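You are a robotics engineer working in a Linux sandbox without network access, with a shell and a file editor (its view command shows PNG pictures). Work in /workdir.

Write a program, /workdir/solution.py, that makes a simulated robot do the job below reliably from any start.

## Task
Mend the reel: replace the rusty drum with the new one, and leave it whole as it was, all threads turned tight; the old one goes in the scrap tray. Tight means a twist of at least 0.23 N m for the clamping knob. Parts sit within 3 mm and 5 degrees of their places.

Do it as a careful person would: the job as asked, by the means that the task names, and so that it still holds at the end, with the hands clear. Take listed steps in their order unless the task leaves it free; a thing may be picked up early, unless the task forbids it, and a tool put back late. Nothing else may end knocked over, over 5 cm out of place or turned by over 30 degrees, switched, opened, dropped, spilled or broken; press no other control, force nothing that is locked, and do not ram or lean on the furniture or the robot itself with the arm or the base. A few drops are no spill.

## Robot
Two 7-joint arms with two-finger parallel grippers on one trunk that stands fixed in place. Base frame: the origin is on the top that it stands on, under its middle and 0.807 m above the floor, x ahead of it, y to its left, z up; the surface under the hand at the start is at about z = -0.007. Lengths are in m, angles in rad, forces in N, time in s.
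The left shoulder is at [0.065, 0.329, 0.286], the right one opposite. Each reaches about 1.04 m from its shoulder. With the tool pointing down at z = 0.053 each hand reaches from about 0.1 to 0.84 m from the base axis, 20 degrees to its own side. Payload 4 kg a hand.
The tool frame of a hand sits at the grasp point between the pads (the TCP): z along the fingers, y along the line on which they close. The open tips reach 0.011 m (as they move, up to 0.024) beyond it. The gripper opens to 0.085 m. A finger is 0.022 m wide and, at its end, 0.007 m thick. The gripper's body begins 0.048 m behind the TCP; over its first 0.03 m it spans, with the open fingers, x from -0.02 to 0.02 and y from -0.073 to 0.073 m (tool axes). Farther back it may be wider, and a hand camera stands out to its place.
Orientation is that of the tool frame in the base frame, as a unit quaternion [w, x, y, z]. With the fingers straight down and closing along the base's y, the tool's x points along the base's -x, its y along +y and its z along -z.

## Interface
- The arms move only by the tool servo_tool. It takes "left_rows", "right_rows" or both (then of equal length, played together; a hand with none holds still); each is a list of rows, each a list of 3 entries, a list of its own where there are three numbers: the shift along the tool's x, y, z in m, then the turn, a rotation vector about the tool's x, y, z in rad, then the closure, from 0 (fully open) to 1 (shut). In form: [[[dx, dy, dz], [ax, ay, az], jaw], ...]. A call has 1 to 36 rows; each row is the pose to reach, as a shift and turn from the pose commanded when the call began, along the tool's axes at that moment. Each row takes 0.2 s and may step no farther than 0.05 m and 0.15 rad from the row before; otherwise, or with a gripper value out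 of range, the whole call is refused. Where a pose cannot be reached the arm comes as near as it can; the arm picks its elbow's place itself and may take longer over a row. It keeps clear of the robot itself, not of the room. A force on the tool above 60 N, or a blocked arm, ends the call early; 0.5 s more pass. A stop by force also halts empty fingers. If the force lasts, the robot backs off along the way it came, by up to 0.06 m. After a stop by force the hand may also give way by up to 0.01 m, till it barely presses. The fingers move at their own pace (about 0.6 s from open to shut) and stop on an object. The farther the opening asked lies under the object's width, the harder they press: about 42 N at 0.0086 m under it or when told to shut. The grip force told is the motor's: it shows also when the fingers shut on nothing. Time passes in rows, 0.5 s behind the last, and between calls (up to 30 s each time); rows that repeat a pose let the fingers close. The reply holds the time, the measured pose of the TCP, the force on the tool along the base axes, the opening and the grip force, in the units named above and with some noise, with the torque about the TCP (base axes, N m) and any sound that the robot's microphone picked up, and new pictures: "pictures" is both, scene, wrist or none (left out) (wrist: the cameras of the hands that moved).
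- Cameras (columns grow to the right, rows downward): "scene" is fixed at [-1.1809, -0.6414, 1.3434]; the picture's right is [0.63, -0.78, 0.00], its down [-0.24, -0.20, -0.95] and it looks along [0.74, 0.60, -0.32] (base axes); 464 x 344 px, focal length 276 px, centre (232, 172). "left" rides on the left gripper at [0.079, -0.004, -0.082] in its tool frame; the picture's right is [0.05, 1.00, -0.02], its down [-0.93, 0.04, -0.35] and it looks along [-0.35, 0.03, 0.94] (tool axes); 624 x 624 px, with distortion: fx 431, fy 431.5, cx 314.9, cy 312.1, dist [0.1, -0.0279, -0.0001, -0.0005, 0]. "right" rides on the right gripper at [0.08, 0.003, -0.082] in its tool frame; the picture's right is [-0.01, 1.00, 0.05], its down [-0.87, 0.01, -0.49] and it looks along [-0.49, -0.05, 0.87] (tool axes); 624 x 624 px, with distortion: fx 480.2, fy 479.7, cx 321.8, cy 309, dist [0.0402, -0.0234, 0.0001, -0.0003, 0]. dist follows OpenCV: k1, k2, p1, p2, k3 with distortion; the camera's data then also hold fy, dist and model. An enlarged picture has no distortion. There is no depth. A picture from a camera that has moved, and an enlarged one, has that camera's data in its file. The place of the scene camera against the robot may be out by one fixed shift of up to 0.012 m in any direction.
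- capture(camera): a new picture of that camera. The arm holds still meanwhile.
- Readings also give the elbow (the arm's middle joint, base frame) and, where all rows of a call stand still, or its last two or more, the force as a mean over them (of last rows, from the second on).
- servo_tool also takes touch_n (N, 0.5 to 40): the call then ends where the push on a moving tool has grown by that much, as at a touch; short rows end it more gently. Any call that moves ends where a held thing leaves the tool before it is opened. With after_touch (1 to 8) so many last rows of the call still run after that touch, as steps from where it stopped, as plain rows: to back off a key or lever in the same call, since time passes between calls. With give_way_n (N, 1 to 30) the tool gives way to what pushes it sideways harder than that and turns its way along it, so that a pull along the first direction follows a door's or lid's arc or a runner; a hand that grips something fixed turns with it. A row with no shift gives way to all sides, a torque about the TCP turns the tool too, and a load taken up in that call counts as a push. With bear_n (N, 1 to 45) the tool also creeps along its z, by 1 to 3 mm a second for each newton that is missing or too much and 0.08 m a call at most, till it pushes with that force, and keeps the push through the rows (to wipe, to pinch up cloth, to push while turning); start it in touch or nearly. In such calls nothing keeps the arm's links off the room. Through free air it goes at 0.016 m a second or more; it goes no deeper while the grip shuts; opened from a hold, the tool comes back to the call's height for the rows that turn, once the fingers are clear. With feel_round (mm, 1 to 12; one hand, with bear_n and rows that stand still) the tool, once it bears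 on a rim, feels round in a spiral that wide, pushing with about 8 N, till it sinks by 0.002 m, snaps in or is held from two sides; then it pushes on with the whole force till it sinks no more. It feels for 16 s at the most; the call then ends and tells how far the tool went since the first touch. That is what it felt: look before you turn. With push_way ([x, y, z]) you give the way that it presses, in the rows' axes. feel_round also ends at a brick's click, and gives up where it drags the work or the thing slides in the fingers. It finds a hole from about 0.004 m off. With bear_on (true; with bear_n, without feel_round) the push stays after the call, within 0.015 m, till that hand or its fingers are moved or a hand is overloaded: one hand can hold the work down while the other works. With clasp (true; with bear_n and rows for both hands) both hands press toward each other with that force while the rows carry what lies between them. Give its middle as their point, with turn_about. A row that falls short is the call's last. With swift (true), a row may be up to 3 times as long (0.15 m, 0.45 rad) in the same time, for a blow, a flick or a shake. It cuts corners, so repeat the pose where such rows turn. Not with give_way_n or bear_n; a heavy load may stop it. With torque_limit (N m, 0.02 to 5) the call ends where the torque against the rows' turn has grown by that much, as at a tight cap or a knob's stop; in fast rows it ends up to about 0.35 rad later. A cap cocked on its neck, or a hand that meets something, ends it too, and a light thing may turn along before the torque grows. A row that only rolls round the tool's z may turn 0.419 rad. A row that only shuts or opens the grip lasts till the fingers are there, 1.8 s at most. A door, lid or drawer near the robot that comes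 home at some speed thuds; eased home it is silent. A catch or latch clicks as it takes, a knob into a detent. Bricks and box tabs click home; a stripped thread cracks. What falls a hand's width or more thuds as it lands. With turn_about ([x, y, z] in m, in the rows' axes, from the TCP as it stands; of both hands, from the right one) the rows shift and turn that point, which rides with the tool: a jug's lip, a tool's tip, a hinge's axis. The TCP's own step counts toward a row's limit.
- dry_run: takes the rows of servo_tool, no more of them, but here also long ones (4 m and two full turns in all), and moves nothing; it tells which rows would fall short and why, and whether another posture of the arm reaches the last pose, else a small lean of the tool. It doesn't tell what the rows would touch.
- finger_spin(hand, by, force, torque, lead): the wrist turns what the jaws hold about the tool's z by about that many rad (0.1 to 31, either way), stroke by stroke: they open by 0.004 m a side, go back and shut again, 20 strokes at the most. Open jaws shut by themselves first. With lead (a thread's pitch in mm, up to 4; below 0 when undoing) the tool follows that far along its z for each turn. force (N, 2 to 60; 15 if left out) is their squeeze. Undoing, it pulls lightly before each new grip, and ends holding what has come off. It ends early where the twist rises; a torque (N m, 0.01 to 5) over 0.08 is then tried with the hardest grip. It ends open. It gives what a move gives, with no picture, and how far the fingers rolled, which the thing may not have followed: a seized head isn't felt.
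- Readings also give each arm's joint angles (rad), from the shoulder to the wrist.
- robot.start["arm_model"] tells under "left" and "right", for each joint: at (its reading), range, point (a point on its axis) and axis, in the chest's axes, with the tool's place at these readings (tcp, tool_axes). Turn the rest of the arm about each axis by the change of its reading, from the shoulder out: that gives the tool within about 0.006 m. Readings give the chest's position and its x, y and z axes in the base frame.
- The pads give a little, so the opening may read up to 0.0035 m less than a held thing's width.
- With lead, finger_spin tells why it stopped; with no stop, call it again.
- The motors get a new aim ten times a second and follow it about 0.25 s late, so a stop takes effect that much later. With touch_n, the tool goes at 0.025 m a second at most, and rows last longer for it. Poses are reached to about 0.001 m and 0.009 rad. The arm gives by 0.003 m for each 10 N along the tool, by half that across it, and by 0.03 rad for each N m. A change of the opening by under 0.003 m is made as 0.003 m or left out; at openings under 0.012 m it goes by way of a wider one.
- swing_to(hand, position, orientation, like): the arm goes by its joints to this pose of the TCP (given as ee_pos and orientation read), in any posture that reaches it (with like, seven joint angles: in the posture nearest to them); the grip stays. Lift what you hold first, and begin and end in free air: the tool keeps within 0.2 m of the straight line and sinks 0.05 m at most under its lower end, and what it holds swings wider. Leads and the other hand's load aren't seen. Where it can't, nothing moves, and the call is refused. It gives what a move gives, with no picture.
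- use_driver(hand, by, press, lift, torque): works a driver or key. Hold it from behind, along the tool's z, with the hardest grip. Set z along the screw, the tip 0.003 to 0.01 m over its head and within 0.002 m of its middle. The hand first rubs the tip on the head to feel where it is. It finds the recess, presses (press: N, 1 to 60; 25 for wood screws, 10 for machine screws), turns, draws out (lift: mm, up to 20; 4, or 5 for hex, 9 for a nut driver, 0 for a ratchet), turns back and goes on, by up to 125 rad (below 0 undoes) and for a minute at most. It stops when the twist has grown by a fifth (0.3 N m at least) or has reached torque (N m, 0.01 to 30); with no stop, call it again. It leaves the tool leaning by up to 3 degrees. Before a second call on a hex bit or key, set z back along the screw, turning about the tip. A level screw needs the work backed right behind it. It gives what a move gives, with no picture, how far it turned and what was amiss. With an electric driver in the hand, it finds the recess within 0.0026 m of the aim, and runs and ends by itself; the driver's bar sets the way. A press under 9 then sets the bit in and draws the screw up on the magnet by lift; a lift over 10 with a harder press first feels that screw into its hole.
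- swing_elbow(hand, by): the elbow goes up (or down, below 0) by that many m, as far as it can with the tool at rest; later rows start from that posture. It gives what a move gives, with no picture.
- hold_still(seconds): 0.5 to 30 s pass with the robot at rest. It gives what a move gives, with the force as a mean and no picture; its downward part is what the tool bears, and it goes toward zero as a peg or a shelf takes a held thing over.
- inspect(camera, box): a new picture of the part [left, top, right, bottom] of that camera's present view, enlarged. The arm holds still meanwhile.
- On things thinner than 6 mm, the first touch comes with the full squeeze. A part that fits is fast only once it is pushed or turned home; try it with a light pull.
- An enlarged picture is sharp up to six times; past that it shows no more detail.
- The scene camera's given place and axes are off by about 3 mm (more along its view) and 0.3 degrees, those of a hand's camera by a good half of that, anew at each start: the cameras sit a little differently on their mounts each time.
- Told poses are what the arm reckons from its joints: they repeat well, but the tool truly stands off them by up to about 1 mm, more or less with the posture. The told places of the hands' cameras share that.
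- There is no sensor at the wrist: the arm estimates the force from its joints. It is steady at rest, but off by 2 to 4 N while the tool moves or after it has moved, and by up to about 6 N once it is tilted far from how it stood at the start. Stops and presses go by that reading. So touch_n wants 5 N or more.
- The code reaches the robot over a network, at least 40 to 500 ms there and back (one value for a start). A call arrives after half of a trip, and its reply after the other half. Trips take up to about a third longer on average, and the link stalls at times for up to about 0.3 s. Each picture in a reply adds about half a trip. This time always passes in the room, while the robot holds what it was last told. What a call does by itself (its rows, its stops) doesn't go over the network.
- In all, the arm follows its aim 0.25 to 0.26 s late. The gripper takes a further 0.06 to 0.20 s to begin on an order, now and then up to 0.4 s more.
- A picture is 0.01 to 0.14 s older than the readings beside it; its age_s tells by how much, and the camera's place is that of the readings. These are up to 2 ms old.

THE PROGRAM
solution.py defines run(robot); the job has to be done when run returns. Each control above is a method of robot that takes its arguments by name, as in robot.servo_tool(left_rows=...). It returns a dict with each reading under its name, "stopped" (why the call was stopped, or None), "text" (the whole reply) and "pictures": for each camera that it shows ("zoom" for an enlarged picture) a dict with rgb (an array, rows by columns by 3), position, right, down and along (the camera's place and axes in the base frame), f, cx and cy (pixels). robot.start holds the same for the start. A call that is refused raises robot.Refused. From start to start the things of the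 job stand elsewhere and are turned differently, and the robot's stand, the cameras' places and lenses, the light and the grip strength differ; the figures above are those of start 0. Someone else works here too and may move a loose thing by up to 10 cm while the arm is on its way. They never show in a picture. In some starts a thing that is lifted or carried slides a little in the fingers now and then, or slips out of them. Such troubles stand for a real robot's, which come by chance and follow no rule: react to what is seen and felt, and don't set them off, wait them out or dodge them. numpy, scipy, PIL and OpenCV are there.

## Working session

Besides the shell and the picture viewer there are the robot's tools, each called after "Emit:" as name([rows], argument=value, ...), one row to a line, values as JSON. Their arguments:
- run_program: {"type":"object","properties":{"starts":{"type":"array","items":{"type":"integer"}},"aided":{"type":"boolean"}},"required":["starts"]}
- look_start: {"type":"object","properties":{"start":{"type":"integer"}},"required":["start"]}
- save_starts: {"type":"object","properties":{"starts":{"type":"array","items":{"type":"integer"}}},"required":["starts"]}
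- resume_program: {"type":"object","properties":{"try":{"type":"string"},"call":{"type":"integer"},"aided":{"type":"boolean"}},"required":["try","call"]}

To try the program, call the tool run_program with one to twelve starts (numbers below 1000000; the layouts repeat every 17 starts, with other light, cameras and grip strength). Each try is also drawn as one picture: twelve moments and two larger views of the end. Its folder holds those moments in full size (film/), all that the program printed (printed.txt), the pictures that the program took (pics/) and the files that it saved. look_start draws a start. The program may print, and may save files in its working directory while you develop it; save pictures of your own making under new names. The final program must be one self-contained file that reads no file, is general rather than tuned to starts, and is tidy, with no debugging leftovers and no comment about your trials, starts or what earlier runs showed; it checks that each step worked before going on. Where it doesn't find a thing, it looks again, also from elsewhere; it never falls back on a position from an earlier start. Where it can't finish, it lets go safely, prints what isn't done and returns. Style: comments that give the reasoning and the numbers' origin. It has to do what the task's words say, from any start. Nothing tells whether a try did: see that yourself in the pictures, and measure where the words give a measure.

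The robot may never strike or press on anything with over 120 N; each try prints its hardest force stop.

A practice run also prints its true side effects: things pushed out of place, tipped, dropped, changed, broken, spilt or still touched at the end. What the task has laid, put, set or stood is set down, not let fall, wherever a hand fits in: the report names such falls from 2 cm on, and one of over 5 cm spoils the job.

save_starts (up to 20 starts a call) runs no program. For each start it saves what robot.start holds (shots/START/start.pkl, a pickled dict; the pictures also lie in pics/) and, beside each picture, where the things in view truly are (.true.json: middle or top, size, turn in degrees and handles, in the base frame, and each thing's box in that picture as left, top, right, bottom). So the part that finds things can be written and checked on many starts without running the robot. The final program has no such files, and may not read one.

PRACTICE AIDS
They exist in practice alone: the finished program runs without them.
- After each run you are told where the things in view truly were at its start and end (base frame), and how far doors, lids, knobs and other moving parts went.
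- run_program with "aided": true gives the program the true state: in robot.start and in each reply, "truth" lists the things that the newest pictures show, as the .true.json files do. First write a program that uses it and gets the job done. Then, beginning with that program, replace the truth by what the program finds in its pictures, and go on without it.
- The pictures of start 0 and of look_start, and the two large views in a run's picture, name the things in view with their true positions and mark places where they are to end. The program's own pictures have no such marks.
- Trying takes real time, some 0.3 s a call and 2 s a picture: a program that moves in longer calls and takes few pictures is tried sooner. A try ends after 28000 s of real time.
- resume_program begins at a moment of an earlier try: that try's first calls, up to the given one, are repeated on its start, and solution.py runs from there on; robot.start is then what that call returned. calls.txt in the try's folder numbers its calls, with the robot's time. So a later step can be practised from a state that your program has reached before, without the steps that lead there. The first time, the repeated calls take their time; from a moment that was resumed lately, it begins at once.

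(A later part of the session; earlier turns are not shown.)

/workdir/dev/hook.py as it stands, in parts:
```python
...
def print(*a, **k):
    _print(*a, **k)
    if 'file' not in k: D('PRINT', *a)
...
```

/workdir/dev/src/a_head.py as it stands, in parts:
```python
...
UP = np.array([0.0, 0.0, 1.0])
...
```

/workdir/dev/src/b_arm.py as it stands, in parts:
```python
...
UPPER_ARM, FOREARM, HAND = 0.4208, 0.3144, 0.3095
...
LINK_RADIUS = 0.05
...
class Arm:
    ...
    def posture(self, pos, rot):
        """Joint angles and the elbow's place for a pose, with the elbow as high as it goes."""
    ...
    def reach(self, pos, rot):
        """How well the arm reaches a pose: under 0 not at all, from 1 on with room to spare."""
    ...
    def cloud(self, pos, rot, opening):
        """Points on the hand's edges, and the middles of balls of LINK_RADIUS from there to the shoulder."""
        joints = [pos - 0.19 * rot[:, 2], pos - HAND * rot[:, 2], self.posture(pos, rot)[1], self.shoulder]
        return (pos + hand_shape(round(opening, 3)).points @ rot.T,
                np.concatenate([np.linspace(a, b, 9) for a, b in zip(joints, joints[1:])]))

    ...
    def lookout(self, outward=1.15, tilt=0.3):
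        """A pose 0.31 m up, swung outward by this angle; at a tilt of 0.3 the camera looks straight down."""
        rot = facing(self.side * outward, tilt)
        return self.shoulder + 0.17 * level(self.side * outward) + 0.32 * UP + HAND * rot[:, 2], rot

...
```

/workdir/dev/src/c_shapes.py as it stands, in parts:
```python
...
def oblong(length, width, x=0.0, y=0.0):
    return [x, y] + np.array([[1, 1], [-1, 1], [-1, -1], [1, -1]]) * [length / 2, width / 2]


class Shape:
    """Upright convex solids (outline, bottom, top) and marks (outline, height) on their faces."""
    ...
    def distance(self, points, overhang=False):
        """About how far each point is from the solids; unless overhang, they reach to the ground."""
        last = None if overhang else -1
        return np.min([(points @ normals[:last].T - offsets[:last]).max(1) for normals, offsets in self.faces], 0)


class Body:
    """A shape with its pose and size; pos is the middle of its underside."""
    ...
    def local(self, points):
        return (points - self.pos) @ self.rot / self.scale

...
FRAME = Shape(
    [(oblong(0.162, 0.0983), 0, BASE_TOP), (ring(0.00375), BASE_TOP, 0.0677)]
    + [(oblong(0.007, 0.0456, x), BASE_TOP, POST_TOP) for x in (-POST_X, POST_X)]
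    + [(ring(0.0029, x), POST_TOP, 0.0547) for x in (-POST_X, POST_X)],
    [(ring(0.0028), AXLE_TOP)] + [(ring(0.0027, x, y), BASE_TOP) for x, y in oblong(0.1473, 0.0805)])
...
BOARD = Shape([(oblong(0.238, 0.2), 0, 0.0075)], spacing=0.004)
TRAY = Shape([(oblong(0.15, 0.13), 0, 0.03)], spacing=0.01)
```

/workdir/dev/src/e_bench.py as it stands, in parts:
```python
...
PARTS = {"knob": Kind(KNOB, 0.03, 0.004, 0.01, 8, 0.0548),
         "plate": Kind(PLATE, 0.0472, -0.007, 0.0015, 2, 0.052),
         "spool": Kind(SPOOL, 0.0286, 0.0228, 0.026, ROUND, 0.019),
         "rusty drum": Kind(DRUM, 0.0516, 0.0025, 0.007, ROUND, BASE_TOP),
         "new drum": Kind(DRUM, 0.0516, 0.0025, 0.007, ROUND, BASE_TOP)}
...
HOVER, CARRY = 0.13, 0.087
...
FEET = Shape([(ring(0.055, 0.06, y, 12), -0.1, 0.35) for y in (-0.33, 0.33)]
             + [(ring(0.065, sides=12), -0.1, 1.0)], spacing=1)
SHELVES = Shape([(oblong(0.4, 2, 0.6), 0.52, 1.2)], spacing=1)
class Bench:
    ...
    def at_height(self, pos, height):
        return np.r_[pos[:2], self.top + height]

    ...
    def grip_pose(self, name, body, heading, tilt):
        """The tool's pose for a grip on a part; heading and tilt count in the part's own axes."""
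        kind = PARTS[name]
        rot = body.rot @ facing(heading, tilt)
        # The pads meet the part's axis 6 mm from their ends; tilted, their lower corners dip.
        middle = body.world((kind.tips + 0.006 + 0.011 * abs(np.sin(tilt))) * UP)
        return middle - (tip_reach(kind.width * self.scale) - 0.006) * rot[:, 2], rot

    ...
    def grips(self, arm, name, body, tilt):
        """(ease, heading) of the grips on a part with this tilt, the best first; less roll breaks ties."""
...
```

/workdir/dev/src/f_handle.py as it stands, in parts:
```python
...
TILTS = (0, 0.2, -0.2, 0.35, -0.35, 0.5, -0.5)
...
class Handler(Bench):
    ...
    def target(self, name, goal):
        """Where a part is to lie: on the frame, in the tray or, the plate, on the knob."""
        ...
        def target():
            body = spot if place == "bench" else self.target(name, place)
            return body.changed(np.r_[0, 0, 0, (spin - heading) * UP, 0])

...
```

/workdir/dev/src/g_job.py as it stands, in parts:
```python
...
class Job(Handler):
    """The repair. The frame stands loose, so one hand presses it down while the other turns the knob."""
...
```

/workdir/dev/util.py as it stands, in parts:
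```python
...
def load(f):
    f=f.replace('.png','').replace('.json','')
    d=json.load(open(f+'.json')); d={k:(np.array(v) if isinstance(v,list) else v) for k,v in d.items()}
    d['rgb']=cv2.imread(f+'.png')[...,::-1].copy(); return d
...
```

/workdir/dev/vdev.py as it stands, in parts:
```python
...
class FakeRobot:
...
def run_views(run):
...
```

Emit:
run_program(starts=[0,3,6,14,8,10], aided=true)

```text
start 0: the program ran to its end; ended at 965 s after 409 calls; force stops 0; side effects: none; picture: runs/025_start0/film.png
truly, at the start (base frame, m): reel frame middle [0.186, 0.057, 0.029], turned -72.0 degrees; new drum middle [0.205, -0.121, 0.009], turned 140.0 degrees; strap spool middle [0.186, 0.057, 0.03], turned -72.0 degrees; side plate middle [0.186, 0.057, 0.048], turned -72.0 degrees; reel scrap top [0.251, 0.337, -0.003], turned -113.0 degrees; reel leaflet middle [0.529, 0.03, 0.261], turned -90.0 degrees; leaflet riser middle [0.511, 0.031, 0.061], turned -90.0 degrees; punch lever middle [0.599, 0.463, 0.273], turned to -0.0 degrees (shut 0.0, open 60.0); reel parts board middle [0.253, -0.233, 0.002], turned -89.0 degrees; punch pins middle [0.609, 0.463, 0.068], slid to -0.0 (shut 0.0, open 0.015); punch waste drawer middle [0.505, 0.464, 0.005], slid to 0.0 (shut 0.0, open 0.117); scrap tray middle [0.251, 0.337, 0.008], turned -113.0 degrees; heavy hole punch middle [0.541, 0.463, 0.044], turned -90.0 degrees; label roll lid middle [0.609, -0.342, 0.092], turned to -0.0 degrees (shut 0.0, open 100.0); postage label printer middle [0.562, -0.342, 0.04], turned -90.0 degrees
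truly, at the end (base frame, m): reel frame middle [0.186, 0.054, 0.029], turned -72.0 degrees; strap spool middle [0.186, 0.054, 0.03], turned -72.0 degrees; side plate middle [0.186, 0.055, 0.048], turned -72.0 degrees; clamping knob middle [0.186, 0.054, 0.059], turned -8.0 degrees; rusty drum middle [0.253, 0.34, 0.005], turned -69.0 degrees; reel scrap top [0.252, 0.337, -0.003], turned -113.0 degrees; receipt pad middle [0.21, -0.57, -0.004], turned 93.0 degrees; calculator one key middle [0.201, -0.707, 0.01], slid to -0.0 (shut 0.0, open 0.002); calculator four key middle [0.23, -0.706, 0.013], slid to -0.0 (shut 0.0, open 0.002); calculator clear key middle [0.172, -0.709, 0.007], slid to -0.0 (shut 0.0, open 0.002); calculator seven key middle [0.259, -0.704, 0.016], slid to -0.0 (shut 0.0, open 0.002); calculator two key middle [0.203, -0.737, 0.01], slid to -0.0 (shut 0.0, open 0.002); calculator five key middle [0.232, -0.736, 0.013], slid to -0.0 (shut 0.0, open 0.002); calculator zero key middle [0.174, -0.739, 0.007], slid to -0.0 (shut 0.0, open 0.002); calculator eight key middle [0.261, -0.734, 0.016], slid to -0.0 (shut 0.0, open 0.002); small blue t-shirt middle [0.029, -0.74, 0.027], its own corners (two of the hem, then the upper outer ends) [[-0.051, -0.747, -0.005], [0.02, -0.736, -0.005], [0.077, -0.838, -0.006], [-0.026, -0.664, -0.006]], the middle of its top edge [0.115, -0.764, 0.001], 19% lying open
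truly, parts that move: punch lever turns from 0 (shut) to 60 (open) degrees: -0 at the start, -0 to -0 on the way, -0 at the end; punch pins slides from 0 (shut) to 15 (open) mm: -0 at the start, -0 to -0 on the way, -0 at the end; punch waste drawer slides from 0 (shut) to 117 (open) mm: 0 at the start, 0 to 0 on the way, 0 at the end; label roll lid turns from 0 (shut) to 100 (open) degrees: -0 at the start, -0 to -0 on the way, -0 at the end; top left bench drawer slides from 0 (shut) to 450 (open) mm: 0 at the start, 0 to 0 on the way, 0 at the end; postage label printer print button slides from 0 (shut) to 2 (open) mm: -0 at the start, -0 to -0 on the way, -0 at the end; postal scale tare button slides from 0 (shut) to 2 (open) mm: -0 at the start, -0 to -0 on the way, -0 at the end; calculator one key slides from 0 (shut) to 2 (open) mm: -0 at the start, -0 to -0 on the way, -0 at the end
  [394] ['stopped in row 12 (right hand): the torque grew by the amount asked; the commanded pose is now the measured one']
  [398] ['stopped in row 2 (right hand): the torque grew by the amount asked; the commanded pose is now the measured one']
  [408] REFUSED swing_to it found no way there; nothing moved
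calls 409 pictures 52

start 3: the program ran to its end; ended at 954 s after 422 calls; force stops 0; side effects: none; picture: runs/025_start3/film.png
truly, at the start (base frame, m): reel frame middle [0.393, 0.246, 0.03], turned -98.0 degrees; new drum middle [0.245, -0.011, 0.011], turned 14.0 degrees; strap spool middle [0.393, 0.246, 0.031], turned -98.0 degrees; side plate middle [0.393, 0.246, 0.049], turned -98.0 degrees; clamping knob middle [0.393, 0.246, 0.059], turned -98.0 degrees; reel scrap top [0.326, 0.498, 0.0], turned -97.0 degrees; reel leaflet middle [0.602, 0.219, 0.263], turned -93.0 degrees; reel parts board middle [0.261, -0.043, 0.004], turned -94.0 degrees; leaflet riser middle [0.583, 0.221, 0.063], turned -93.0 degrees; punch lever middle [0.67, 0.654, 0.275], turned to -0.0 degrees (shut 0.0, open 60.0); scrap tray middle [0.326, 0.498, 0.01], turned -97.0 degrees; postage label printer print button middle [0.542, -0.17, 0.088], slid to -0.0 (shut 0.0, open 0.002); label roll lid middle [0.62, -0.15, 0.092], turned to -0.0 degrees (shut 0.0, open 100.0); postage label printer middle [0.574, -0.146, 0.041], turned -95.0 degrees; punch waste drawer middle [0.577, 0.661, 0.007], slid to 0.0 (shut 0.0, open 0.117); punch pins middle [0.68, 0.653, 0.07], slid to -0.0 (shut 0.0, open 0.015)
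truly, at the end (base frame, m): reel frame middle [0.397, 0.243, 0.03], turned -98.0 degrees; strap spool middle [0.397, 0.244, 0.031], turned -98.0 degrees; side plate middle [0.397, 0.244, 0.049], turned -98.0 degrees; clamping knob middle [0.397, 0.243, 0.059], turned 19.0 degrees; reel scrap top [0.326, 0.498, 0.0], turned -97.0 degrees; calculator minus key middle [0.187, -0.575, 0.013], slid to -0.0 (shut 0.0, open 0.002); calculator times key middle [0.216, -0.575, 0.015], slid to -0.0 (shut 0.0, open 0.002); calculator three key middle [0.188, -0.545, 0.013], slid to -0.0 (shut 0.0, open 0.002); calculator six key middle [0.217, -0.545, 0.015], slid to -0.0 (shut 0.0, open 0.002); calculator plus key middle [0.158, -0.574, 0.01], slid to -0.0 (shut 0.0, open 0.002); calculator equals key middle [0.159, -0.544, 0.01], slid to -0.0 (shut 0.0, open 0.002); calculator divide key middle [0.245, -0.575, 0.018], slid to -0.0 (shut 0.0, open 0.002); calculator nine key middle [0.246, -0.545, 0.018], slid to -0.0 (shut 0.0, open 0.002); calculator two key middle [0.188, -0.515, 0.013], slid to -0.0 (shut 0.0, open 0.002); calculator five key middle [0.217, -0.515, 0.015], slid to -0.0 (shut 0.0, open 0.002); calculator zero key middle [0.159, -0.514, 0.01], slid to -0.0 (shut 0.0, open 0.002)
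truly, parts that move: punch lever turns from 0 (shut) to 60 (open) degrees: -0 at the start, -0 to -0 on the way, -0 at the end; postage label printer print button slides from 0 (shut) to 2 (open) mm: -0 at the start, -0 to -0 on the way, -0 at the end; label roll lid turns from 0 (shut) to 100 (open) degrees: -0 at the start, -0 to -0 on the way, -0 at the end; punch waste drawer slides from 0 (shut) to 117 (open) mm: 0 at the start, 0 to 0 on the way, 0 at the end; punch pins slides from 0 (shut) to 15 (open) mm: -0 at the start, -0 to -0 on the way, -0 at the end; top left bench drawer slides from 0 (shut) to 450 (open) mm: 0 at the start, 0 to 0 on the way, 0 at the end; postal scale tare button slides from 0 (shut) to 2 (open) mm: -0 at the start, -0 to -0 on the way, -0 at the end; calculator eight key slides from 0 (shut) to 2 (open) mm: -0 at the start, -0 to -0 on the way, -0 at the end
  [209] ['stopped in row 6 (left hand): the held thing left the tool; the commanded pose is now the measured one']
the part slipped out of the fingers; trying again
  [408] ['stopped in row 30 (right hand): the torque grew by the amount asked; the commanded pose is now the measured one']
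  [413] ['stopped in row 2 (right hand): the torque grew by the amount asked; the commanded pose is now the measured one']
calls 422 pictures 55

start 6: the program ran to its end; ended at 1082 s after 437 calls; force stops 0; side effects: none; picture: runs/025_start6/film.png
truly, at the start (base frame, m): reel frame middle [0.264, -0.072, 0.031], turned -64.0 degrees; new drum middle [0.251, -0.354, 0.012], turned -57.0 degrees; strap spool middle [0.264, -0.072, 0.032], turned -64.0 degrees; side plate middle [0.264, -0.072, 0.05], turned -64.0 degrees; reel scrap top [0.305, 0.206, 0.0], turned -104.0 degrees; reel leaflet middle [0.612, -0.065, 0.264], turned -93.0 degrees; leaflet riser middle [0.593, -0.064, 0.064], turned -93.0 degrees; postage label printer print button middle [0.572, -0.437, 0.092], slid to -0.0 (shut 0.0, open 0.002); scrap tray middle [0.305, 0.206, 0.01], turned -104.0 degrees; label roll lid middle [0.651, -0.413, 0.095], turned to -0.0 degrees (shut 0.0, open 100.0); reel parts board middle [0.278, -0.332, 0.005], turned -114.0 degrees; postage label printer middle [0.605, -0.411, 0.043], turned -93.0 degrees; punch lever middle [0.676, 0.391, 0.277], turned to -0.0 degrees (shut 0.0, open 60.0); postage label printer plug middle [0.755, -0.499, 0.166], turned -93.0 degrees; heavy hole punch middle [0.619, 0.394, 0.047], turned -93.0 degrees
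truly, at the end (base frame, m): reel frame middle [0.259, -0.076, 0.031], turned -71.0 degrees; strap spool middle [0.26, -0.076, 0.032], turned -70.0 degrees; side plate middle [0.26, -0.076, 0.05], turned -70.0 degrees; clamping knob middle [0.259, -0.076, 0.06], turned 25.0 degrees; rusty drum middle [0.302, 0.202, 0.008], turned -87.0 degrees; reel scrap top [0.305, 0.207, 0.0], turned -104.0 degrees; receipt pad middle [0.244, -0.624, -0.001], turned -90.0 degrees; calculator clear key middle [0.2, -0.762, 0.011], slid to -0.0 (shut 0.0, open 0.002); calculator one key middle [0.229, -0.761, 0.014], slid to -0.0 (shut 0.0, open 0.002); calculator four key middle [0.258, -0.761, 0.016], slid to -0.0 (shut 0.0, open 0.002); calculator seven key middle [0.287, -0.76, 0.019], slid to -0.0 (shut 0.0, open 0.002); small blue t-shirt middle [0.055, -0.786, 0.031], its own corners (two of the hem, then the upper outer ends) [[-0.025, -0.79, -0.002], [0.047, -0.782, -0.002], [0.099, -0.886, -0.002], [0.004, -0.708, -0.002]], the middle of its top edge [0.141, -0.814, 0.005], 19% lying open; calculator zero key middle [0.201, -0.792, 0.011], slid to -0.0 (shut 0.0, open 0.002); calculator two key middle [0.23, -0.791, 0.014], slid to -0.0 (shut 0.0, open 0.002); calculator five key middle [0.259, -0.791, 0.016], slid to -0.0 (shut 0.0, open 0.002); calculator eight key middle [0.288, -0.79, 0.019], slid to -0.0 (shut 0.0, open 0.002)
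truly, parts that move: postage label printer print button slides from 0 (shut) to 2 (open) mm: -0 at the start, -0 to -0 on the way, -0 at the end; label roll lid turns from 0 (shut) to 100 (open) degrees: -0 at the start, -0 to -0 on the way, -0 at the end; punch lever turns from 0 (shut) to 60 (open) degrees: -0 at the start, -0 to -0 on the way, -0 at the end; punch waste drawer slides from 0 (shut) to 117 (open) mm: 0 at the start, 0 to 0 on the way, 0 at the end; postal scale tare button slides from 0 (shut) to 2 (open) mm: -0 at the start, -0 to -0 on the way, -0 at the end; calculator seven key slides from 0 (shut) to 2 (open) mm: -0 at the start, -0 to -0 on the way, -0 at the end; calculator four key slides from 0 (shut) to 2 (open) mm: -0 at the start, -0 to -0 on the way, -0 at the end; calculator clear key slides from 0 (shut) to 2 (open) mm: -0 at the start, -0 to -0 on the way, -0 at the end
the knob takes the reel along; trying again
  [423] ['stopped in row 14 (right hand): the torque grew by the amount asked; the commanded pose is now the measured one']
  [428] ['stopped in row 4 (right hand): the torque grew by the amount asked; the commanded pose is now the measured one']
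calls 437 pictures 56

start 14: the program ran to its end; ended at 973 s after 407 calls; force stops 0; side effects: none; picture: runs/025_start14/film.png
truly, at the start (base frame, m): reel frame middle [0.23, 0.354, 0.027], turned -80.0 degrees; new drum middle [0.197, 0.049, 0.007], turned 107.0 degrees; strap spool middle [0.23, 0.354, 0.027], turned -80.0 degrees; side plate middle [0.23, 0.354, 0.046], turned -80.0 degrees; reel scrap top [0.285, 0.554, -0.005], turned -104.0 degrees; reel leaflet middle [0.607, 0.253, 0.259], turned -90.0 degrees; punch lever middle [0.617, 0.697, 0.269], turned to -0.0 degrees (shut 0.0, open 60.0); postage label printer print button middle [0.529, -0.133, 0.085], slid to -0.0 (shut 0.0, open 0.002); leaflet riser middle [0.588, 0.253, 0.058], turned -90.0 degrees; reel parts board middle [0.23, 0.031, 0.0], turned -58.0 degrees; label roll lid middle [0.606, -0.108, 0.088], turned to -0.0 degrees (shut 0.0, open 100.0); scrap tray middle [0.285, 0.554, 0.005], turned -104.0 degrees; postage label printer middle [0.56, -0.107, 0.037], turned -92.0 degrees; punch pins middle [0.628, 0.697, 0.065], slid to -0.0 (shut 0.0, open 0.015); punch waste drawer middle [0.524, 0.7, 0.003], slid to 0.0 (shut 0.0, open 0.116)
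truly, at the end (base frame, m): reel frame middle [0.232, 0.35, 0.027], turned -80.0 degrees; new drum middle [0.233, 0.35, 0.003], turned 116.0 degrees; strap spool middle [0.233, 0.349, 0.027], turned -85.0 degrees; side plate middle [0.233, 0.35, 0.046], turned -80.0 degrees; clamping knob middle [0.232, 0.35, 0.056], turned -145.0 degrees; reel scrap top [0.285, 0.554, -0.005], turned -104.0 degrees; calculator minus key middle [0.194, -0.553, 0.008], slid to -0.0 (shut 0.0, open 0.002); calculator times key middle [0.223, -0.552, 0.011], slid to -0.0 (shut 0.0, open 0.002); calculator plus key middle [0.165, -0.554, 0.005], slid to -0.0 (shut 0.0, open 0.002); calculator three key middle [0.193, -0.523, 0.008], slid to -0.0 (shut 0.0, open 0.002); calculator six key middle [0.222, -0.522, 0.011], slid to -0.0 (shut 0.0, open 0.002); calculator equals key middle [0.164, -0.524, 0.005], slid to -0.0 (shut 0.0, open 0.002); calculator divide key middle [0.252, -0.551, 0.014], slid to -0.0 (shut 0.0, open 0.002); calculator nine key middle [0.251, -0.521, 0.014], slid to -0.0 (shut 0.0, open 0.002); calculator two key middle [0.192, -0.493, 0.008], slid to -0.0 (shut 0.0, open 0.002); calculator five key middle [0.221, -0.492, 0.011], slid to -0.0 (shut 0.0, open 0.002)
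truly, parts that move: punch lever turns from 0 (shut) to 60 (open) degrees: -0 at the start, -0 to -0 on the way, -0 at the end; postage label printer print button slides from 0 (shut) to 2 (open) mm: -0 at the start, -0 to -0 on the way, -0 at the end; label roll lid turns from 0 (shut) to 100 (open) degrees: -0 at the start, -0 to -0 on the way, -0 at the end; punch pins slides from 0 (shut) to 15 (open) mm: -0 at the start, -0 to -0 on the way, -0 at the end; punch waste drawer slides from 0 (shut) to 116 (open) mm: 0 at the start, 0 to 0 on the way, 0 at the end; calculator eight key slides from 0 (shut) to 2 (open) mm: -0 at the start, -0 to -0 on the way, -0 at the end; calculator nine key slides from 0 (shut) to 2 (open) mm: -0 at the start, -0 to -0 on the way, -0 at the end; postal scale tare button slides from 0 (shut) to 2 (open) mm: -0 at the start, -0 to -0 on the way, -0 at the end
  [161] ['stopped in row 5 (right hand): the held thing left the tool; the commanded pose is now the measured one']
the part slipped out of the fingers; trying again
  [393] ['stopped in row 20 (right hand): the torque grew by the amount asked; the commanded pose is now the measured one']
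  [398] ['stopped in row 2 (right hand): the torque grew by the amount asked; the commanded pose is now the measured one']
calls 407 pictures 56

start 8: the program ran to its end; ended at 864 s after 401 calls; force stops 0; side effects: none; picture: runs/025_start8/film.png
truly, at the start (base frame, m): reel frame middle [0.179, -0.03, 0.028], turned -88.0 degrees; strap spool middle [0.179, -0.03, 0.028], turned -88.0 degrees; side plate middle [0.179, -0.03, 0.047], turned -88.0 degrees; reel scrap top [0.299, 0.214, -0.003], turned -98.0 degrees; reel leaflet middle [0.561, -0.087, 0.26], turned -96.0 degrees; leaflet riser middle [0.542, -0.085, 0.06], turned -96.0 degrees; postage label printer print button middle [0.538, -0.454, 0.084], slid to -0.0 (shut 0.0, open 0.002); reel parts board middle [0.251, -0.334, 0.001], turned -78.0 degrees; scrap tray middle [0.299, 0.214, 0.006], turned -98.0 degrees; label roll lid middle [0.614, -0.433, 0.087], turned to -0.0 degrees (shut 0.0, open 100.0); postage label printer middle [0.57, -0.43, 0.038], turned -94.0 degrees; punch lever middle [0.655, 0.371, 0.265], turned to -0.0 degrees (shut 0.0, open 60.0)
truly, at the end (base frame, m): reel frame middle [0.178, -0.032, 0.028], turned -88.0 degrees; strap spool middle [0.178, -0.032, 0.028], turned -89.0 degrees; side plate middle [0.178, -0.032, 0.047], turned -88.0 degrees; clamping knob middle [0.178, -0.032, 0.057], turned -33.0 degrees; rusty drum middle [0.3, 0.208, 0.004], turned -81.0 degrees; reel scrap top [0.299, 0.214, -0.003], turned -98.0 degrees; receipt pad middle [0.205, -0.635, -0.005], turned -91.0 degrees; calculator one key middle [0.187, -0.772, 0.01], slid to -0.0 (shut 0.0, open 0.002); calculator four key middle [0.216, -0.772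, 0.013], slid to -0.0 (shut 0.0, open 0.002); calculator clear key middle [0.158, -0.772, 0.007], slid to -0.0 (shut 0.0, open 0.002); calculator zero key middle [0.158, -0.802, 0.007], slid to -0.0 (shut 0.0, open 0.002); small blue t-shirt middle [0.013, -0.794, 0.027], its own corners (two of the hem, then the upper outer ends) [[-0.068, -0.796, -0.006], [0.004, -0.789, -0.006], [0.054, -0.894, -0.006], [-0.037, -0.714, -0.006]], the middle of its top edge [0.098, -0.823, 0.001], 19% lying open; reel parts board middle [0.251, -0.334, 0.001], turned -78.0 degrees; desk calculator middle [0.227, -0.817, 0.007], turned -90.0 degrees
truly, parts that move: postage label printer print button slides from 0 (shut) to 2 (open) mm: -0 at the start, -0 to -0 on the way, -0 at the end; label roll lid turns from 0 (shut) to 100 (open) degrees: -0 at the start, -0 to -0 on the way, -0 at the end; punch lever turns from 0 (shut) to 60 (open) degrees: -0 at the start, -0 to -0 on the way, -0 at the end; punch waste drawer slides from 0 (shut) to 113 (open) mm: 0 at the start, 0 to 0 on the way, 0 at the end; calculator one key slides from 0 (shut) to 2 (open) mm: -0 at the start, -0 to -0 on the way, -0 at the end; calculator four key slides from 0 (shut) to 2 (open) mm: -0 at the start, -0 to -0 on the way, -0 at the end; calculator clear key slides from 0 (shut) to 2 (open) mm: -0 at the start, -0 to -0 on the way, -0 at the end; calculator zero key slides from 0 (shut) to 2 (open) mm: -0 at the start, -0 to -0 on the way, -0 at the end
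  [388] ['stopped in row 23 (right hand): the torque grew by the amount asked; the commanded pose is now the measured one']
  [392] ['stopped in row 3 (right hand): the torque grew by the amount asked; the commanded pose is now the measured one']
calls 401 pictures 59

start 10: the program ran to its end; ended at 819 s after 374 calls; force stops 0; side effects: none; picture: runs/025_start10/film.png
truly, at the start (base frame, m): reel frame middle [0.308, 0.295, 0.027], turned -118.0 degrees; new drum middle [0.345, 0.146, 0.007], turned 0.0 degrees; strap spool middle [0.308, 0.295, 0.028], turned -118.0 degrees; side plate middle [0.308, 0.295, 0.046], turned -118.0 degrees; clamping knob middle [0.308, 0.295, 0.058], turned 68.0 degrees; reel leaflet middle [0.545, 0.29, 0.258], turned -85.0 degrees; postage label printer print button middle [0.562, -0.098, 0.087], slid to -0.0 (shut 0.0, open 0.002); reel parts board middle [0.302, 0.033, 0.0], turned -89.0 degrees; leaflet riser middle [0.526, 0.288, 0.058], turned -85.0 degrees; label roll lid middle [0.638, -0.062, 0.091], turned to -0.0 degrees (shut 0.0, open 100.0); postage label printer middle [0.591, -0.067, 0.038], turned -84.0 degrees; punch lever middle [0.54, 0.737, 0.259], turned to -0.0 degrees (shut 0.0, open 60.0); scrap tray middle [0.182, 0.502, 0.005], turned -63.0 degrees; postage label printer plug middle [0.752, -0.131, 0.16], turned -84.0 degrees
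truly, at the end (base frame, m): reel frame middle [0.309, 0.295, 0.027], turned -118.0 degrees; new drum middle [0.348, 0.146, 0.007], turned 0.0 degrees; strap spool middle [0.124, -0.06, 0.008], turned 179.0 degrees; side plate middle [0.308, -0.181, 0.01], turned 150.0 degrees; clamping knob middle [0.308, -0.182, 0.0], turned -8.0 degrees; rusty drum middle [0.132, 0.059, -0.001], turned -120.0 degrees; alkaline battery middle [0.078, 0.121, 0.016], turned -100.0 degrees; reel parts board middle [0.306, 0.033, 0.0], turned -89.0 degrees; scrap tray middle [0.182, 0.502, 0.005], turned -63.0 degrees; sticky tape middle [-0.019, 0.425, 0.0], turned -94.0 degrees; receipt pad middle [0.266, -0.331, -0.007], turned -81.0 degrees
truly, parts that move: postage label printer print button slides from 0 (shut) to 2 (open) mm: -0 at the start, -0 to -0 on the way, -0 at the end; label roll lid turns from 0 (shut) to 100 (open) degrees: -0 at the start, -0 to -0 on the way, -0 at the end; punch lever turns from 0 (shut) to 60 (open) degrees: -0 at the start, -0 to -0 on the way, -0 at the end; punch waste drawer slides from 0 (shut) to 112 (open) mm: 0 at the start, 0 to 0 on the way, 0 at the end; calculator zero key slides from 0 (shut) to 2 (open) mm: -0 at the start, -0 to -0 on the way, -0 at the end; calculator three key slides from 0 (shut) to 2 (open) mm: -0 at the start, -0 to -0 on the way, -0 at the end; calculator two key slides from 0 (shut) to 2 (open) mm: -0 at the start, -0 to -0 on the way, -0 at the end; calculator clear key slides from 0 (shut) to 2 (open) mm: -0 at the start, -0 to -0 on the way, -0 at the end
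Traceback (most recent call last):
  File "solution.py", line 1408, in run
    try: _run(LOG)
         ~~~~^^^^^
  File "solution.py", line 1379, in run
    job.move(name, goal)
    ~~~~~~~~^^^^^^^^^^^^
  File "solution.py", line 1182, in move
    raise Trouble(f"the {name} could not be brought to the {goal}")
<run_path>.Trouble: the rusty drum could not be brought to the tray

calls 374 pictures 69
```

```bash
cd /workdir; grep -E "PLAN|put|PRINT" runs/025_start10/dbg.txt | cut -c1-150 | sed -n 7,22p; for s in 0 3 6 8 14; do echo == $s; grep -B1 -A0 STOP runs/025_start$s/dbg.txt | grep stroke | cut -c1-150; grep "fit knob" runs/025_start$s/dbg.txt | tail -1 | cut -c1-150; grep -E "comes_off" runs/025_start$s/dbg.txt | cut -d' ' -f1,6- | tr '\n' ' ' | cut -c1-600; echo; done
```

```text
[197 t=485] PLAN rusty drum tray 1.70 right 0.00 tilt 0 0s
[215 t=525] put rusty drum tray False [157.  70. -10.]
[215 t=525] PLAN rusty drum tray 1.54 right 6.02 tilt -0.2 1s
[232 t=558] put rusty drum tray False [132.  61.  -9.]
[232 t=558] PLAN rusty drum tray 1.53 right 6.02 tilt -0.2 0s
[250 t=590] put rusty drum tray False [133.  61.  -9.]
[250 t=590] PLAN rusty drum tray 1.53 right 6.02 tilt -0.2 1s
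[266 t=622] put rusty drum tray False [132.  60. -10.]
[266 t=622] PLAN rusty drum tray 1.53 right 6.02 tilt -0.2 0s
[284 t=655] put rusty drum tray False [133.  61. -10.]
[284 t=655] PLAN rusty drum tray 1.53 right 6.02 tilt -0.2 0s
[302 t=688] put rusty drum tray False [133.  62. -10.]
[302 t=688] PLAN rusty drum tray 1.53 right 6.02 tilt -0.2 0s
[320 t=721] put rusty drum tray False [132.  60. -10.]
[320 t=721] PLAN rusty drum tray 1.53 right 6.02 tilt -0.2 0s
[338 t=754] put rusty drum tray False [133.  61. -10.]
== 0
[394 t=924]   stroke STOP -0.85 tq -0.60 w 30.8 over 0.0 [ 2.8 -0.7 -0.4] [ 0.1 -0.3  0.6] H 26.4
[398 t=929]   stroke STOP -0.03 tq 0.13 w 30.8 over 0.0 [ 1.4 -0.4  2.9] [ 0.2 -0.7  0.5] H 26.4
[402 t=936]   fit knob ok 0.81 d [ 0.1  0.1 -0.4] dyaw -4.0 tilt 0.4 h 54.4 TRUE err [-0.1 -0.4 -1. ] tilt 0
[138 True [-0.6 -0.3  0. ] [155 True [ 0.7  0.5 -0.7] [174 True [ 0.4  1.  -2. ] [190 True [-1.   0.4 -0.1] [209 True [-0.1  0.3 -1. ] 

== 3
[408 t=920]   stroke STOP -2.22 tq -0.52 w 30.0 over 0.0 [ 0.4 -2.1  1.2] [-0.3 -1.   1.4] H 23.8
[413 t=927]   stroke STOP -0.04 tq -0.34 w 30.0 over 0.0 [1.6 2.5 1.5] [-0.3 -0.2  0.3] H 25.0
[417 t=932]   fit knob ok 0.85 d [ 0.  -0.  -0.1] dyaw 6.1 tilt 0.3 h 54.7 TRUE err [-0.  -0.6 -0.7] tilt 0
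[132 True [ 1.7 -5.9 -1.5] [150 True [ 0.1 -0.3  0.8] [167 True [-0.6 -2.1 -0.7] [186 True [-0.4 -0.4 -1.9] [208 True [-2.1  0.8  0. ] [219 True [-2.7  0.3  1.8] 

== 6
[423 t=1045]   stroke STOP -0.97 tq -0.33 w 30.1 over 0.0 [ 3.3 -5.3  1.2] [-0.7 -0.4 -0.4] H 24.5
[428 t=1052]   stroke STOP -0.22 tq -0.23 w 30.1 over 0.0 [-0.3 -1.9  2.5] [-2.   0.7 -1.2] H 25.6
[432 t=1060]   fit knob ok 0.88 d [ 0.1 -0.  -0.1] dyaw -17.5 tilt 0.2 h 54.7 TRUE err [0.7 0.8 0.6] tilt 0
[117 False [ 3.5 -4.1  0.6] [123 True [ 4.1 -6.2 -5.9] [142 False [ 0.9 -2.1  1.2] [163 True [-0.4 -0.3 -0.3] [181 True [ 2.2 -2.1  0.4] [197 True [ 0.7  0.9 -3.1] [214 True [ 1.1 -2.5 -1.9] [233 True [ 0.1 -1.1 -0.5] 

== 8
[388 t=830]   stroke STOP -1.74 tq -0.46 w 30.0 over 0.0 [ 0.1 -0.6 -0.3] [-0.  -0.5  0.3] H 25.5
[392 t=836]   stroke STOP -0.06 tq -0.21 w 30.0 over 0.0 [-0.4  1.5  0.9] [ 0.2 -0.7  0.8] H 26.1
[396 t=842]   fit knob ok 0.88 d [-0.   0.3  0.4] dyaw -12.4 tilt 0.2 h 55.2 TRUE err [-0.4 -0.8 -0.6] tilt 0
[126 True [-0.5  2.4 -1.3] [143 True [ 0.7  1.1 -0.8] [162 True [ 0.5  1.1 -2.5] [181 True [ 0.2  0.8 -1.2] [200 True [-0.3  1.4 -1.1] 

== 14
[393 t=937]   stroke STOP -1.48 tq 0.04 w 31.2 over 0.0 [-2.5 -2.2 -1.3] [ 1.8 -0.6 -0.7] H 23.0
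[398 t=944]   stroke STOP -0.03 tq -0.23 w 31.2 over 0.0 [-2.5 -2.  -2. ] [-0.7 -0.7  0.2] H 23.3
[402 t=952]   fit knob ok 0.81 d [ 0.1 -0.  -0.9] dyaw 2.1 tilt 0.2 h 54.0 
[123 True [ 0.5 -3.4 -3. ] [141 True [-2.1  0.  -2. ] [160 True [-2.1 -0.1 -3.7] [170 True [-0.4  0.4 -1.9] [189 True [-1.3 -1.9 -3.9] [211 True [ 0.5 -0.6 -1.1] 
```

```bash
cd /workdir/dev; cat > t_frame.py <<'E'
import pickle,sys,numpy as np
name=sys.argv[1]
for d in sys.argv[2:]:
    L=pickle.load(open(f'../runs/{d}/log.pkl','rb')); last=None; o=[]
    for r in L:
        t={x['name']:x for x in r.get('truth') or []}.get(name)
        if t:
            v=np.r_[1000*np.array(t['centre']),t['yaw']]
            if last is None or np.abs(v-last).max()>1.5: o.append(f"{r['call'][0]}:{v.round().astype(int).tolist()}"); last=v
    print(d,*o)
E
python3 t_frame.py "reel frame" 025_start{0,3,6,8,14}; grep -E "stroke|hold|comes|touch" ../runs/025_start6/dbg.txt | cut -c1-130 | sed -n '3,8p;16,34p'
```

```text
025_start0 1:[186, 57, 29, -72] 318:[186, 55, 29, -71] 336:[186, 52, 29, -73] 342:[186, 54, 29, -72] 373:[186, 52, 29, -73] 380:[186, 54, 29, -72] 386:[185, 51, 29, -73] 388:[186, 53, 29, -73]
025_start3 1:[393, 246, 30, -98] 127:[395, 245, 30, -98] 333:[397, 245, 30, -98] 421:[397, 243, 30, -98]
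025_start6 1:[264, -72, 31, -64] 77:[264, -74, 31, -64] 168:[266, -74, 31, -65] 346:[266, -76, 31, -65] 353:[264, -75, 31, -66] 367:[263, -77, 31, -68] 401:[265, -76, 31, -67] 428:[262, -76, 31, -70] 429:[259, -76, 31, -71]
025_start8 1:[179, -30, 28, -88] 298:[178, -32, 28, -88]
025_start14 9:[230, 354, 27, -80]
[53 t=173] hold [-0.3 -0.3 -2.9] [-2.9  7.5 24.9]
[62 t=197]   stroke None 2.36 tq -0.01 w 30.1 over 2.3 [-2.8 -3.   0.4] [-0.5 -0.4 -0.3] H 23.9
[66 t=207]   stroke None 2.36 tq 0.07 w 30.1 over 2.7 [-1.8 -2.5  1. ] [-0.6 -0.6  0.4] H 24.0
[70 t=216]   stroke None 2.36 tq 0.15 w 30.4 over 3.2 [ 1.4 -5.8  0.7] [-0.1 -0.9  0.5] H 24.1
[74 t=226]   stroke None 2.35 tq 0.20 w 30.4 over 3.7 [-0.3 -7.8  6.8] [ 0.1 -1.1  0.7] H 22.6
[78 t=236]   stroke None 2.35 tq 0.17 w 30.1 over 4.2 [ 0.4 -6.8  2.3] [ 0.1 -1.2  0.4] H 25.5
[111 t=316]   stroke None 2.36 tq -0.08 w 30.1 over 7.9 [ 3.3 -5.2  0.6] [ 1.3 -2.3  0.7] H 24.6
[115 t=326]   stroke None 2.36 tq -0.01 w 30.1 over 8.2 [ 5.4 -3.7  1.7] [ 1.7 -2.1  0.2] H 25.4
[117 t=328]   comes_off False [ 3.5 -4.1  0.6]
[122 t=339]   stroke None 2.35 tq 0.01 w 30.1 over 8.2 [ 2.7 -4.6  1.5] [ 0.5 -2.2  1.2] H 24.7
[123 t=340]   comes_off True [ 4.1 -6.2 -5.9]
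[142 t=394]   comes_off False [ 0.9 -2.1  1.2]
[153 t=432] hold [ 0.1 -0.7 -2.7] [-2.7  9.  24.4]
[162 t=456]   stroke None 2.35 tq 0.03 w 30.1 over 8.2 [ 1.3 -1.1 -0.9] [-0.1 -0.1  1.2] H 24.1
[163 t=457]   comes_off True [-0.4 -0.3 -0.3]
[181 t=508]   comes_off True [ 2.2 -2.1  0.4]
[187 t=522]   touch [-0.1  0.7  6.2] [ 0.9 -0.5  1.7]
[197 t=540]   comes_off True [ 0.7  0.9 -3.1]
[204 t=557]   touch [0.4 0.5 8.8] [ 1.6 -0.8  1.3]
[214 t=576]   comes_off True [ 1.1 -2.5 -1.9]
[223 t=593]   touch [0.3 0.4 8. ] [ 0.7 -1.3 -0.5]
[233 t=611]   comes_off True [ 0.1 -1.1 -0.5]
[242 t=631]   touch [0.7 1.  7.9] [ 2.2 -1.   2.4]
[263 t=679]   touch [-0.4 -0.1  8.4] [0.1 0.8 2.6]
[279 t=711]   touch [0.2 0.4 8. ] [ 0.6 -1.5  1.7]
```

```bash
cd /workdir/dev; cat vdev.py | head -50; cat t_plan.py; for s in 0 3 6 8 14; do grep stroke ../runs/025_start$s/dbg.txt | grep -c "over 0.0"; done
```

```text
import os; os.environ["OMP_NUM_THREADS"] = os.environ["OPENBLAS_NUM_THREADS"] = "1"
import sys, glob, json, pickle, types
src = ''.join(open(f).read() for f in sorted(glob.glob('/workdir/dev/src/*.py')))
open('/tmp/sol_all.py','w').write(src)
exec(compile(src, '/tmp/sol_all.py', 'exec'))
cv2.setNumThreads(1); np.set_printoptions(precision=4, suppress=True, linewidth=200)
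class FakeRobot:
    def __init__(s, start): s.start = start
def old_views(run, names, start=1):
    st = pickle.load(open(f'/workdir/shots/{start}/start.pkl', 'rb')); a = Arm(FakeRobot(st), 'right')
    p0 = st['pictures']['right']; ax0 = np.array([p0[k] for k in ('right', 'down', 'along')]).T
    M = a.rot.T @ ax0; t = a.rot.T @ (np.array(p0['position']) - a.pos); out = []
    for n in names:
        w = 0.085
        if isinstance(n, tuple): n, w = n
        f = glob.glob(f'/workdir/runs/{run}/pics/{n:03d}_*.png')[0]; p = json.load(open(f[:-4] + '.json')); p['rgb'] = cv2.imread(f)[..., ::-1].copy()
        ax = np.array([p[k] for k in ('right', 'down', 'along')]).T
        a.rot = ax @ M.T; a.pos = np.array(p['position']) - a.rot @ t; a.width = w; a.reply = {'pictures': {'right': p}}; v = View(a); v.name = str(n); out.append(v)
    return out
def run_views(run):
    d = f'/workdir/runs/{run}'; log = pickle.load(open(d + '/log.pkl', 'rb'))
    files = sorted([f for f in glob.glob(d + '/pics/*.png') if not os.path.basename(f).startswith('000')], key=lambda f: int(os.path.basename(f).split('_')[0]))
    rs = [r for r in log if r['pictures']]; files = files[len(files) - len(rs):]
    first = [r for r in log if 'left_ee_pos' in r][0]
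    arms = {h: Arm(FakeRobot(first), h) for h in ('left', 'right')}; out = []; T = {}
    for r, f in zip(rs, files):
        h = list(r['pictures'])[0]; assert h in f
        r['pictures'][h]['rgb'] = cv2.imread(f)[..., ::-1].copy(); arms[h].note(r); v = View(arms[h]); v.name = str(r['call'][0]); v.truth = {x['name']: x for x in r.get('truth') or []}; T.update(v.truth); out.append(v)
    return out, T
def draw(view, bodies, others=(), k=2, crop=True, hand=False):
    im = cv2.resize(np.ascontiguousarray(view.picture['rgb'][..., ::-1]), None, fx=k, fy=k, interpolation=cv2.INTER_CUBIC); allp = []
    im = (255 * (im / 255.) ** 0.8).astype(np.uint8)
    for b in bodies:
        pts, nrm, pix, clear = nearest(view, b, [o for o in list(bodies) + list(others) if o is not b], 2)
        if not len(pts): continue
        q = view.project(b.world(pts)); allp.append(q)
        for p, e, c in zip(q, pix, clear):
            good = c > 0.4 and np.linalg.norm(p - e) < 1.2
            cv2.circle(im, tuple(np.round(((p + 0.5) * k - 0.5) * 16).astype(int)), 16, (0, 255, 0) if good else (0, 0, 255), -1, cv2.LINE_AA, 4)
    if hand:
        for p in view.project(view.hand.world(Shape(view.hand.shape.solids, spacing=0.001).points)): cv2.circle(im, tuple(np.round((p + 0.5) * k).astype(int)), 1, (255, 255, 0), -1)
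    if crop and allp:
        q = np.concatenate(allp) * k; lo = np.maximum(q.min(0) - 30, 0).astype(int); hi = (q.max(0) + 30).astype(int); im = im[lo[1]:hi[1], lo[0]:hi[0]]
    im = im.copy(); cv2.putText(im, getattr(view, 'name', ''), (3, 14), 0, 0.55, (0, 255, 255), 1)
    return im
def sheet(ims, cols, size, out='/tmp/m.png'):
    size = (size, size) if np.isscalar(size) else size; cs = []
    for im in ims:
        if im.ndim == 2: im = np.dstack([im] * 3)
        k = min(size[0] / im.shape[1], size[1] / im.shape[0]); im = cv2.resize(im, None, fx=k, fy=k, interpolation=cv2.INTER_AREA if k < 1 else cv2.INTER_LINEAR)
from vdev import *
import time
L = pickle.load(open('/workdir/dev/layouts.pkl', 'rb'))
ST = pickle.load(open('/workdir/shots/0/start.pkl', 'rb'))
def job_of(n, shift=(0, 0, 0), dyaw=0):
    T = L[n]; j = Job(FakeRobot(ST)); f = T['reel frame']; j.top = f['foot_top_z'][0]; j.scale = f['size'][0] / 0.162
    B = lambda shape, t, z=0, s=None: Body(shape, j.at_height(np.array(t['centre']), z), turn(np.radians(t['yaw']) * UP), s or j.scale)
    j.things['frame'] = B(FRAME, f).changed(np.r_[shift, 0, 0, dyaw, 0])
    for name in ("rusty drum", "spool", "plate", "knob"): j.things[name] = j.seat(name)
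    j.things['tray'] = B(TRAY, T['scrap tray'], 0, 1); j.things['board'] = B(BOARD, T['reel parts board']); j.things['new drum'] = B(DRUM, T['new drum'], 0.0075)
    r = T['leaflet riser']; yaw = np.radians(r['yaw'] + 90)
    steps = Shape([(oblong(0.4, 2, 0.165), 0, 0.137), (oblong(0.4, 2, 0.2), 0, 0.2), (oblong(0.4, 2, 0.24), 0, 0.4)], spacing=1)
    j.things['riser'] = Body(steps, j.at_height(np.array(r['centre']) - 0.075 * level(yaw), 0), turn(yaw * UP))
    for a in j.arms: a.pos, a.rot = a.lookout(); a.joints = a.posture(a.pos, a.rot)[0]
    j.calibrate = lambda arm: None
    return j
if __name__ == '__main__':
  for n in map(int, sys.argv[1:]):
    j = job_of(n); j.appoint_worker(); h = j.other(j.worker); t0 = time.time(); P = []; t1 = time.time()
    try:
        r = j.plan_turning(); o = f'{j.turn_merit:.2f} {r[1]}'
    except Trouble: o = 'NONE'
    print(n, j.worker.hand, len(P), o, f'{t1 - t0:.0f}s {time.time() - t1:.0f}s', flush=True)
4
3
3
2
4
```

```bash
cd /workdir/dev; cat >> vdev.py <<'E'

def job_at(run, n, before=False):
    """Job with the state that the run had at call n."""
    S, taken = pickle.load(open(f'/workdir/runs/{run}/states.pkl', 'rb')); st = [s for s in S if s['n'] <= n]; st = [s for s in st if s['n'] == st[-1]['n']][0 if before else -1]
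    j = Job(FakeRobot(pickle.load(open('/workdir/shots/0/start.pkl', 'rb')))); j.top, j.scale, j.taken = st['top'], st['scale'], taken
    steps = Shape([(oblong(0.4, 2, 0.165), 0, 0.137), (oblong(0.4, 2, 0.2), 0, 0.2), (oblong(0.4, 2, 0.24), 0, 0.4)], spacing=1)
    sh = dict(frame=FRAME, tray=TRAY, board=BOARD, riser=steps, **{k: v.shape for k, v in PARTS.items()})
    j.things = {k: Body(sh[k], *v) for k, v in st['before' if before else 'things'].items()}
    for a, m, t in zip(j.arms, st['mount'], st['tint']):
        a.mount_error, a.bench_tint = m, t; a.pos, a.rot = a.lookout(); a.joints = a.posture(a.pos, a.rot)[0]
        if a.hand == st['worker']: j.worker = a
    j.calibrate = lambda arm: None
    return j
def views_for(j, run):
    vs, T = run_views(run)
    for v in vs: v.arm = j.arms[v.arm.hand == 'right']
    return {int(v.name): v for v in vs}
E
cat > /tmp/t.py <<'E'
from vdev import *
j=job_at('025_start10',232); print(j.things['tray'].pos, np.degrees(j.things['tray'].yaw))
for a in j.arms:
    print(a.hand,[(t,round(j.grips(a,'rusty drum',j.things['rusty drum'],t)[0][0],2),round(j.grips(a,'rusty drum',j.target('rusty drum','tray'),t)[0][0],2)) for t in TILTS])
E
python3 - < /tmp/t.py | sed 's/np.float64//g'
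```

```text
[ 0.184   0.506  -0.0144] 119.99999999999999
left [(0, (0.98), (-1.23)), (0.2, (-0.0), (-0.16)), (-0.2, (0.99), (-0.17)), (0.35, (-0.29), (-0.65)), (-0.35, (1.0), (-0.69)), (0.5, (-0.38), (-0.34)), (-0.5, (1.0), (-0.36))]
right [(0, (-0.35), (-4.44)), (0.2, (0.96), (-2.16)), (-0.2, (0.99), (-2.04)), (0.35, (0.51), (-0.3)), (-0.35, (1.0), (-0.28)), (0.5, (0.56), (-0.08)), (-0.5, (1.0), (-0.08))]
```

```bash
cd /workdir/dev; cat > why.py <<'E'
from vdev import *
def why(j,arm,pos,rot,opening,but=()):
    hand,links=arm.cloud(pos,rot,opening); spare=np.where((hand-pos)@rot[:,2]<-0.025,0.005,0)
    g={'top':(hand[:,2]-j.top+0.01-4*spare).min(),'feet':FEET.distance(hand).min()-0.012,'feetL':FEET.distance(links[:18]).min()-LINK_RADIUS-0.012,'shelf':SHELVES.distance(links,True).min()-LINK_RADIUS}
    for n,b in j.things.items():
        if n in but: continue
        g[n]=(b.shape.distance(b.local(hand))-spare).min(); g[n+'L']=b.shape.distance(b.local(links)).min()-LINK_RADIUS
    k=min(g,key=g.get); return f'reach {arm.reach(pos,rot):.2f} span {np.linalg.norm(pos-HAND*rot[:,2]-arm.shoulder):.3f} q {arm.posture(pos,rot)[0].round(2)} {k} {1000*g[k]:.0f}'
E
cat > /tmp/t.py <<'E'
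from why import *
j=job_at('025_start10',232); a=j.arms[0]; n='rusty drum'; T=j.target(n,'tray')
for t in (0.2,-0.2,0.35,-0.35):
  for h in np.arange(0,24,3)*np.pi/12:
    p,r=j.grip_pose(n,T,h,t)
    if a.reach(p,r)>0: print(t,round(h,2),why(j,a,p+0.005*UP,r,0.066,(n,'tray')),'|',why(j,a,j.at_height(p,HOVER),r,0.066,(n,'tray')))
E
python3 - < /tmp/t.py | cut -c1-230
```

```text
-0.2 4.71 reach 1.02 span 0.278 q [-0.86  0.59  0.    2.42  0.21  0.32  0.13] top 20 | reach 2.24 span 0.308 q [-0.86  0.26  0.    2.32  0.1   0.74  0.26] riser 82
-0.2 5.5 reach 1.08 span 0.279 q [-1.04  0.59  0.    2.42 -0.17  0.33 -0.11] top 20 | reach 2.29 span 0.309 q [-1.04  0.27  0.    2.32 -0.08  0.75 -0.21] frame 111
-0.35 0.0 reach 1.19 span 0.282 q [-1.32  0.64  0.    2.41 -0.62  0.43 -0.17] top 20 | reach 2.22 span 0.308 q [-1.32  0.31  0.    2.33 -0.34  0.79 -0.49] feet 92
-0.35 3.93 reach 0.93 span 0.275 q [-0.57  0.63  0.    2.43  0.69  0.41  0.15] top 20 | reach 1.99 span 0.302 q [-0.57  0.3   0.    2.34  0.37  0.77  0.53] shelf 59
-0.35 4.71 reach 2.74 span 0.321 q [-0.81  0.65  0.    2.28  0.19  0.55  0.11] top 20 | reach 3.66 span 0.343 q [-0.81  0.37  0.    2.21  0.12  0.9   0.19] riser 68
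-0.35 5.5 reach 2.83 span 0.323 q [-1.08  0.66  0.    2.28 -0.15  0.55 -0.09] top 20 | reach 3.74 span 0.346 q [-1.08  0.37  0.    2.2  -0.1   0.91 -0.16] frame 111
```

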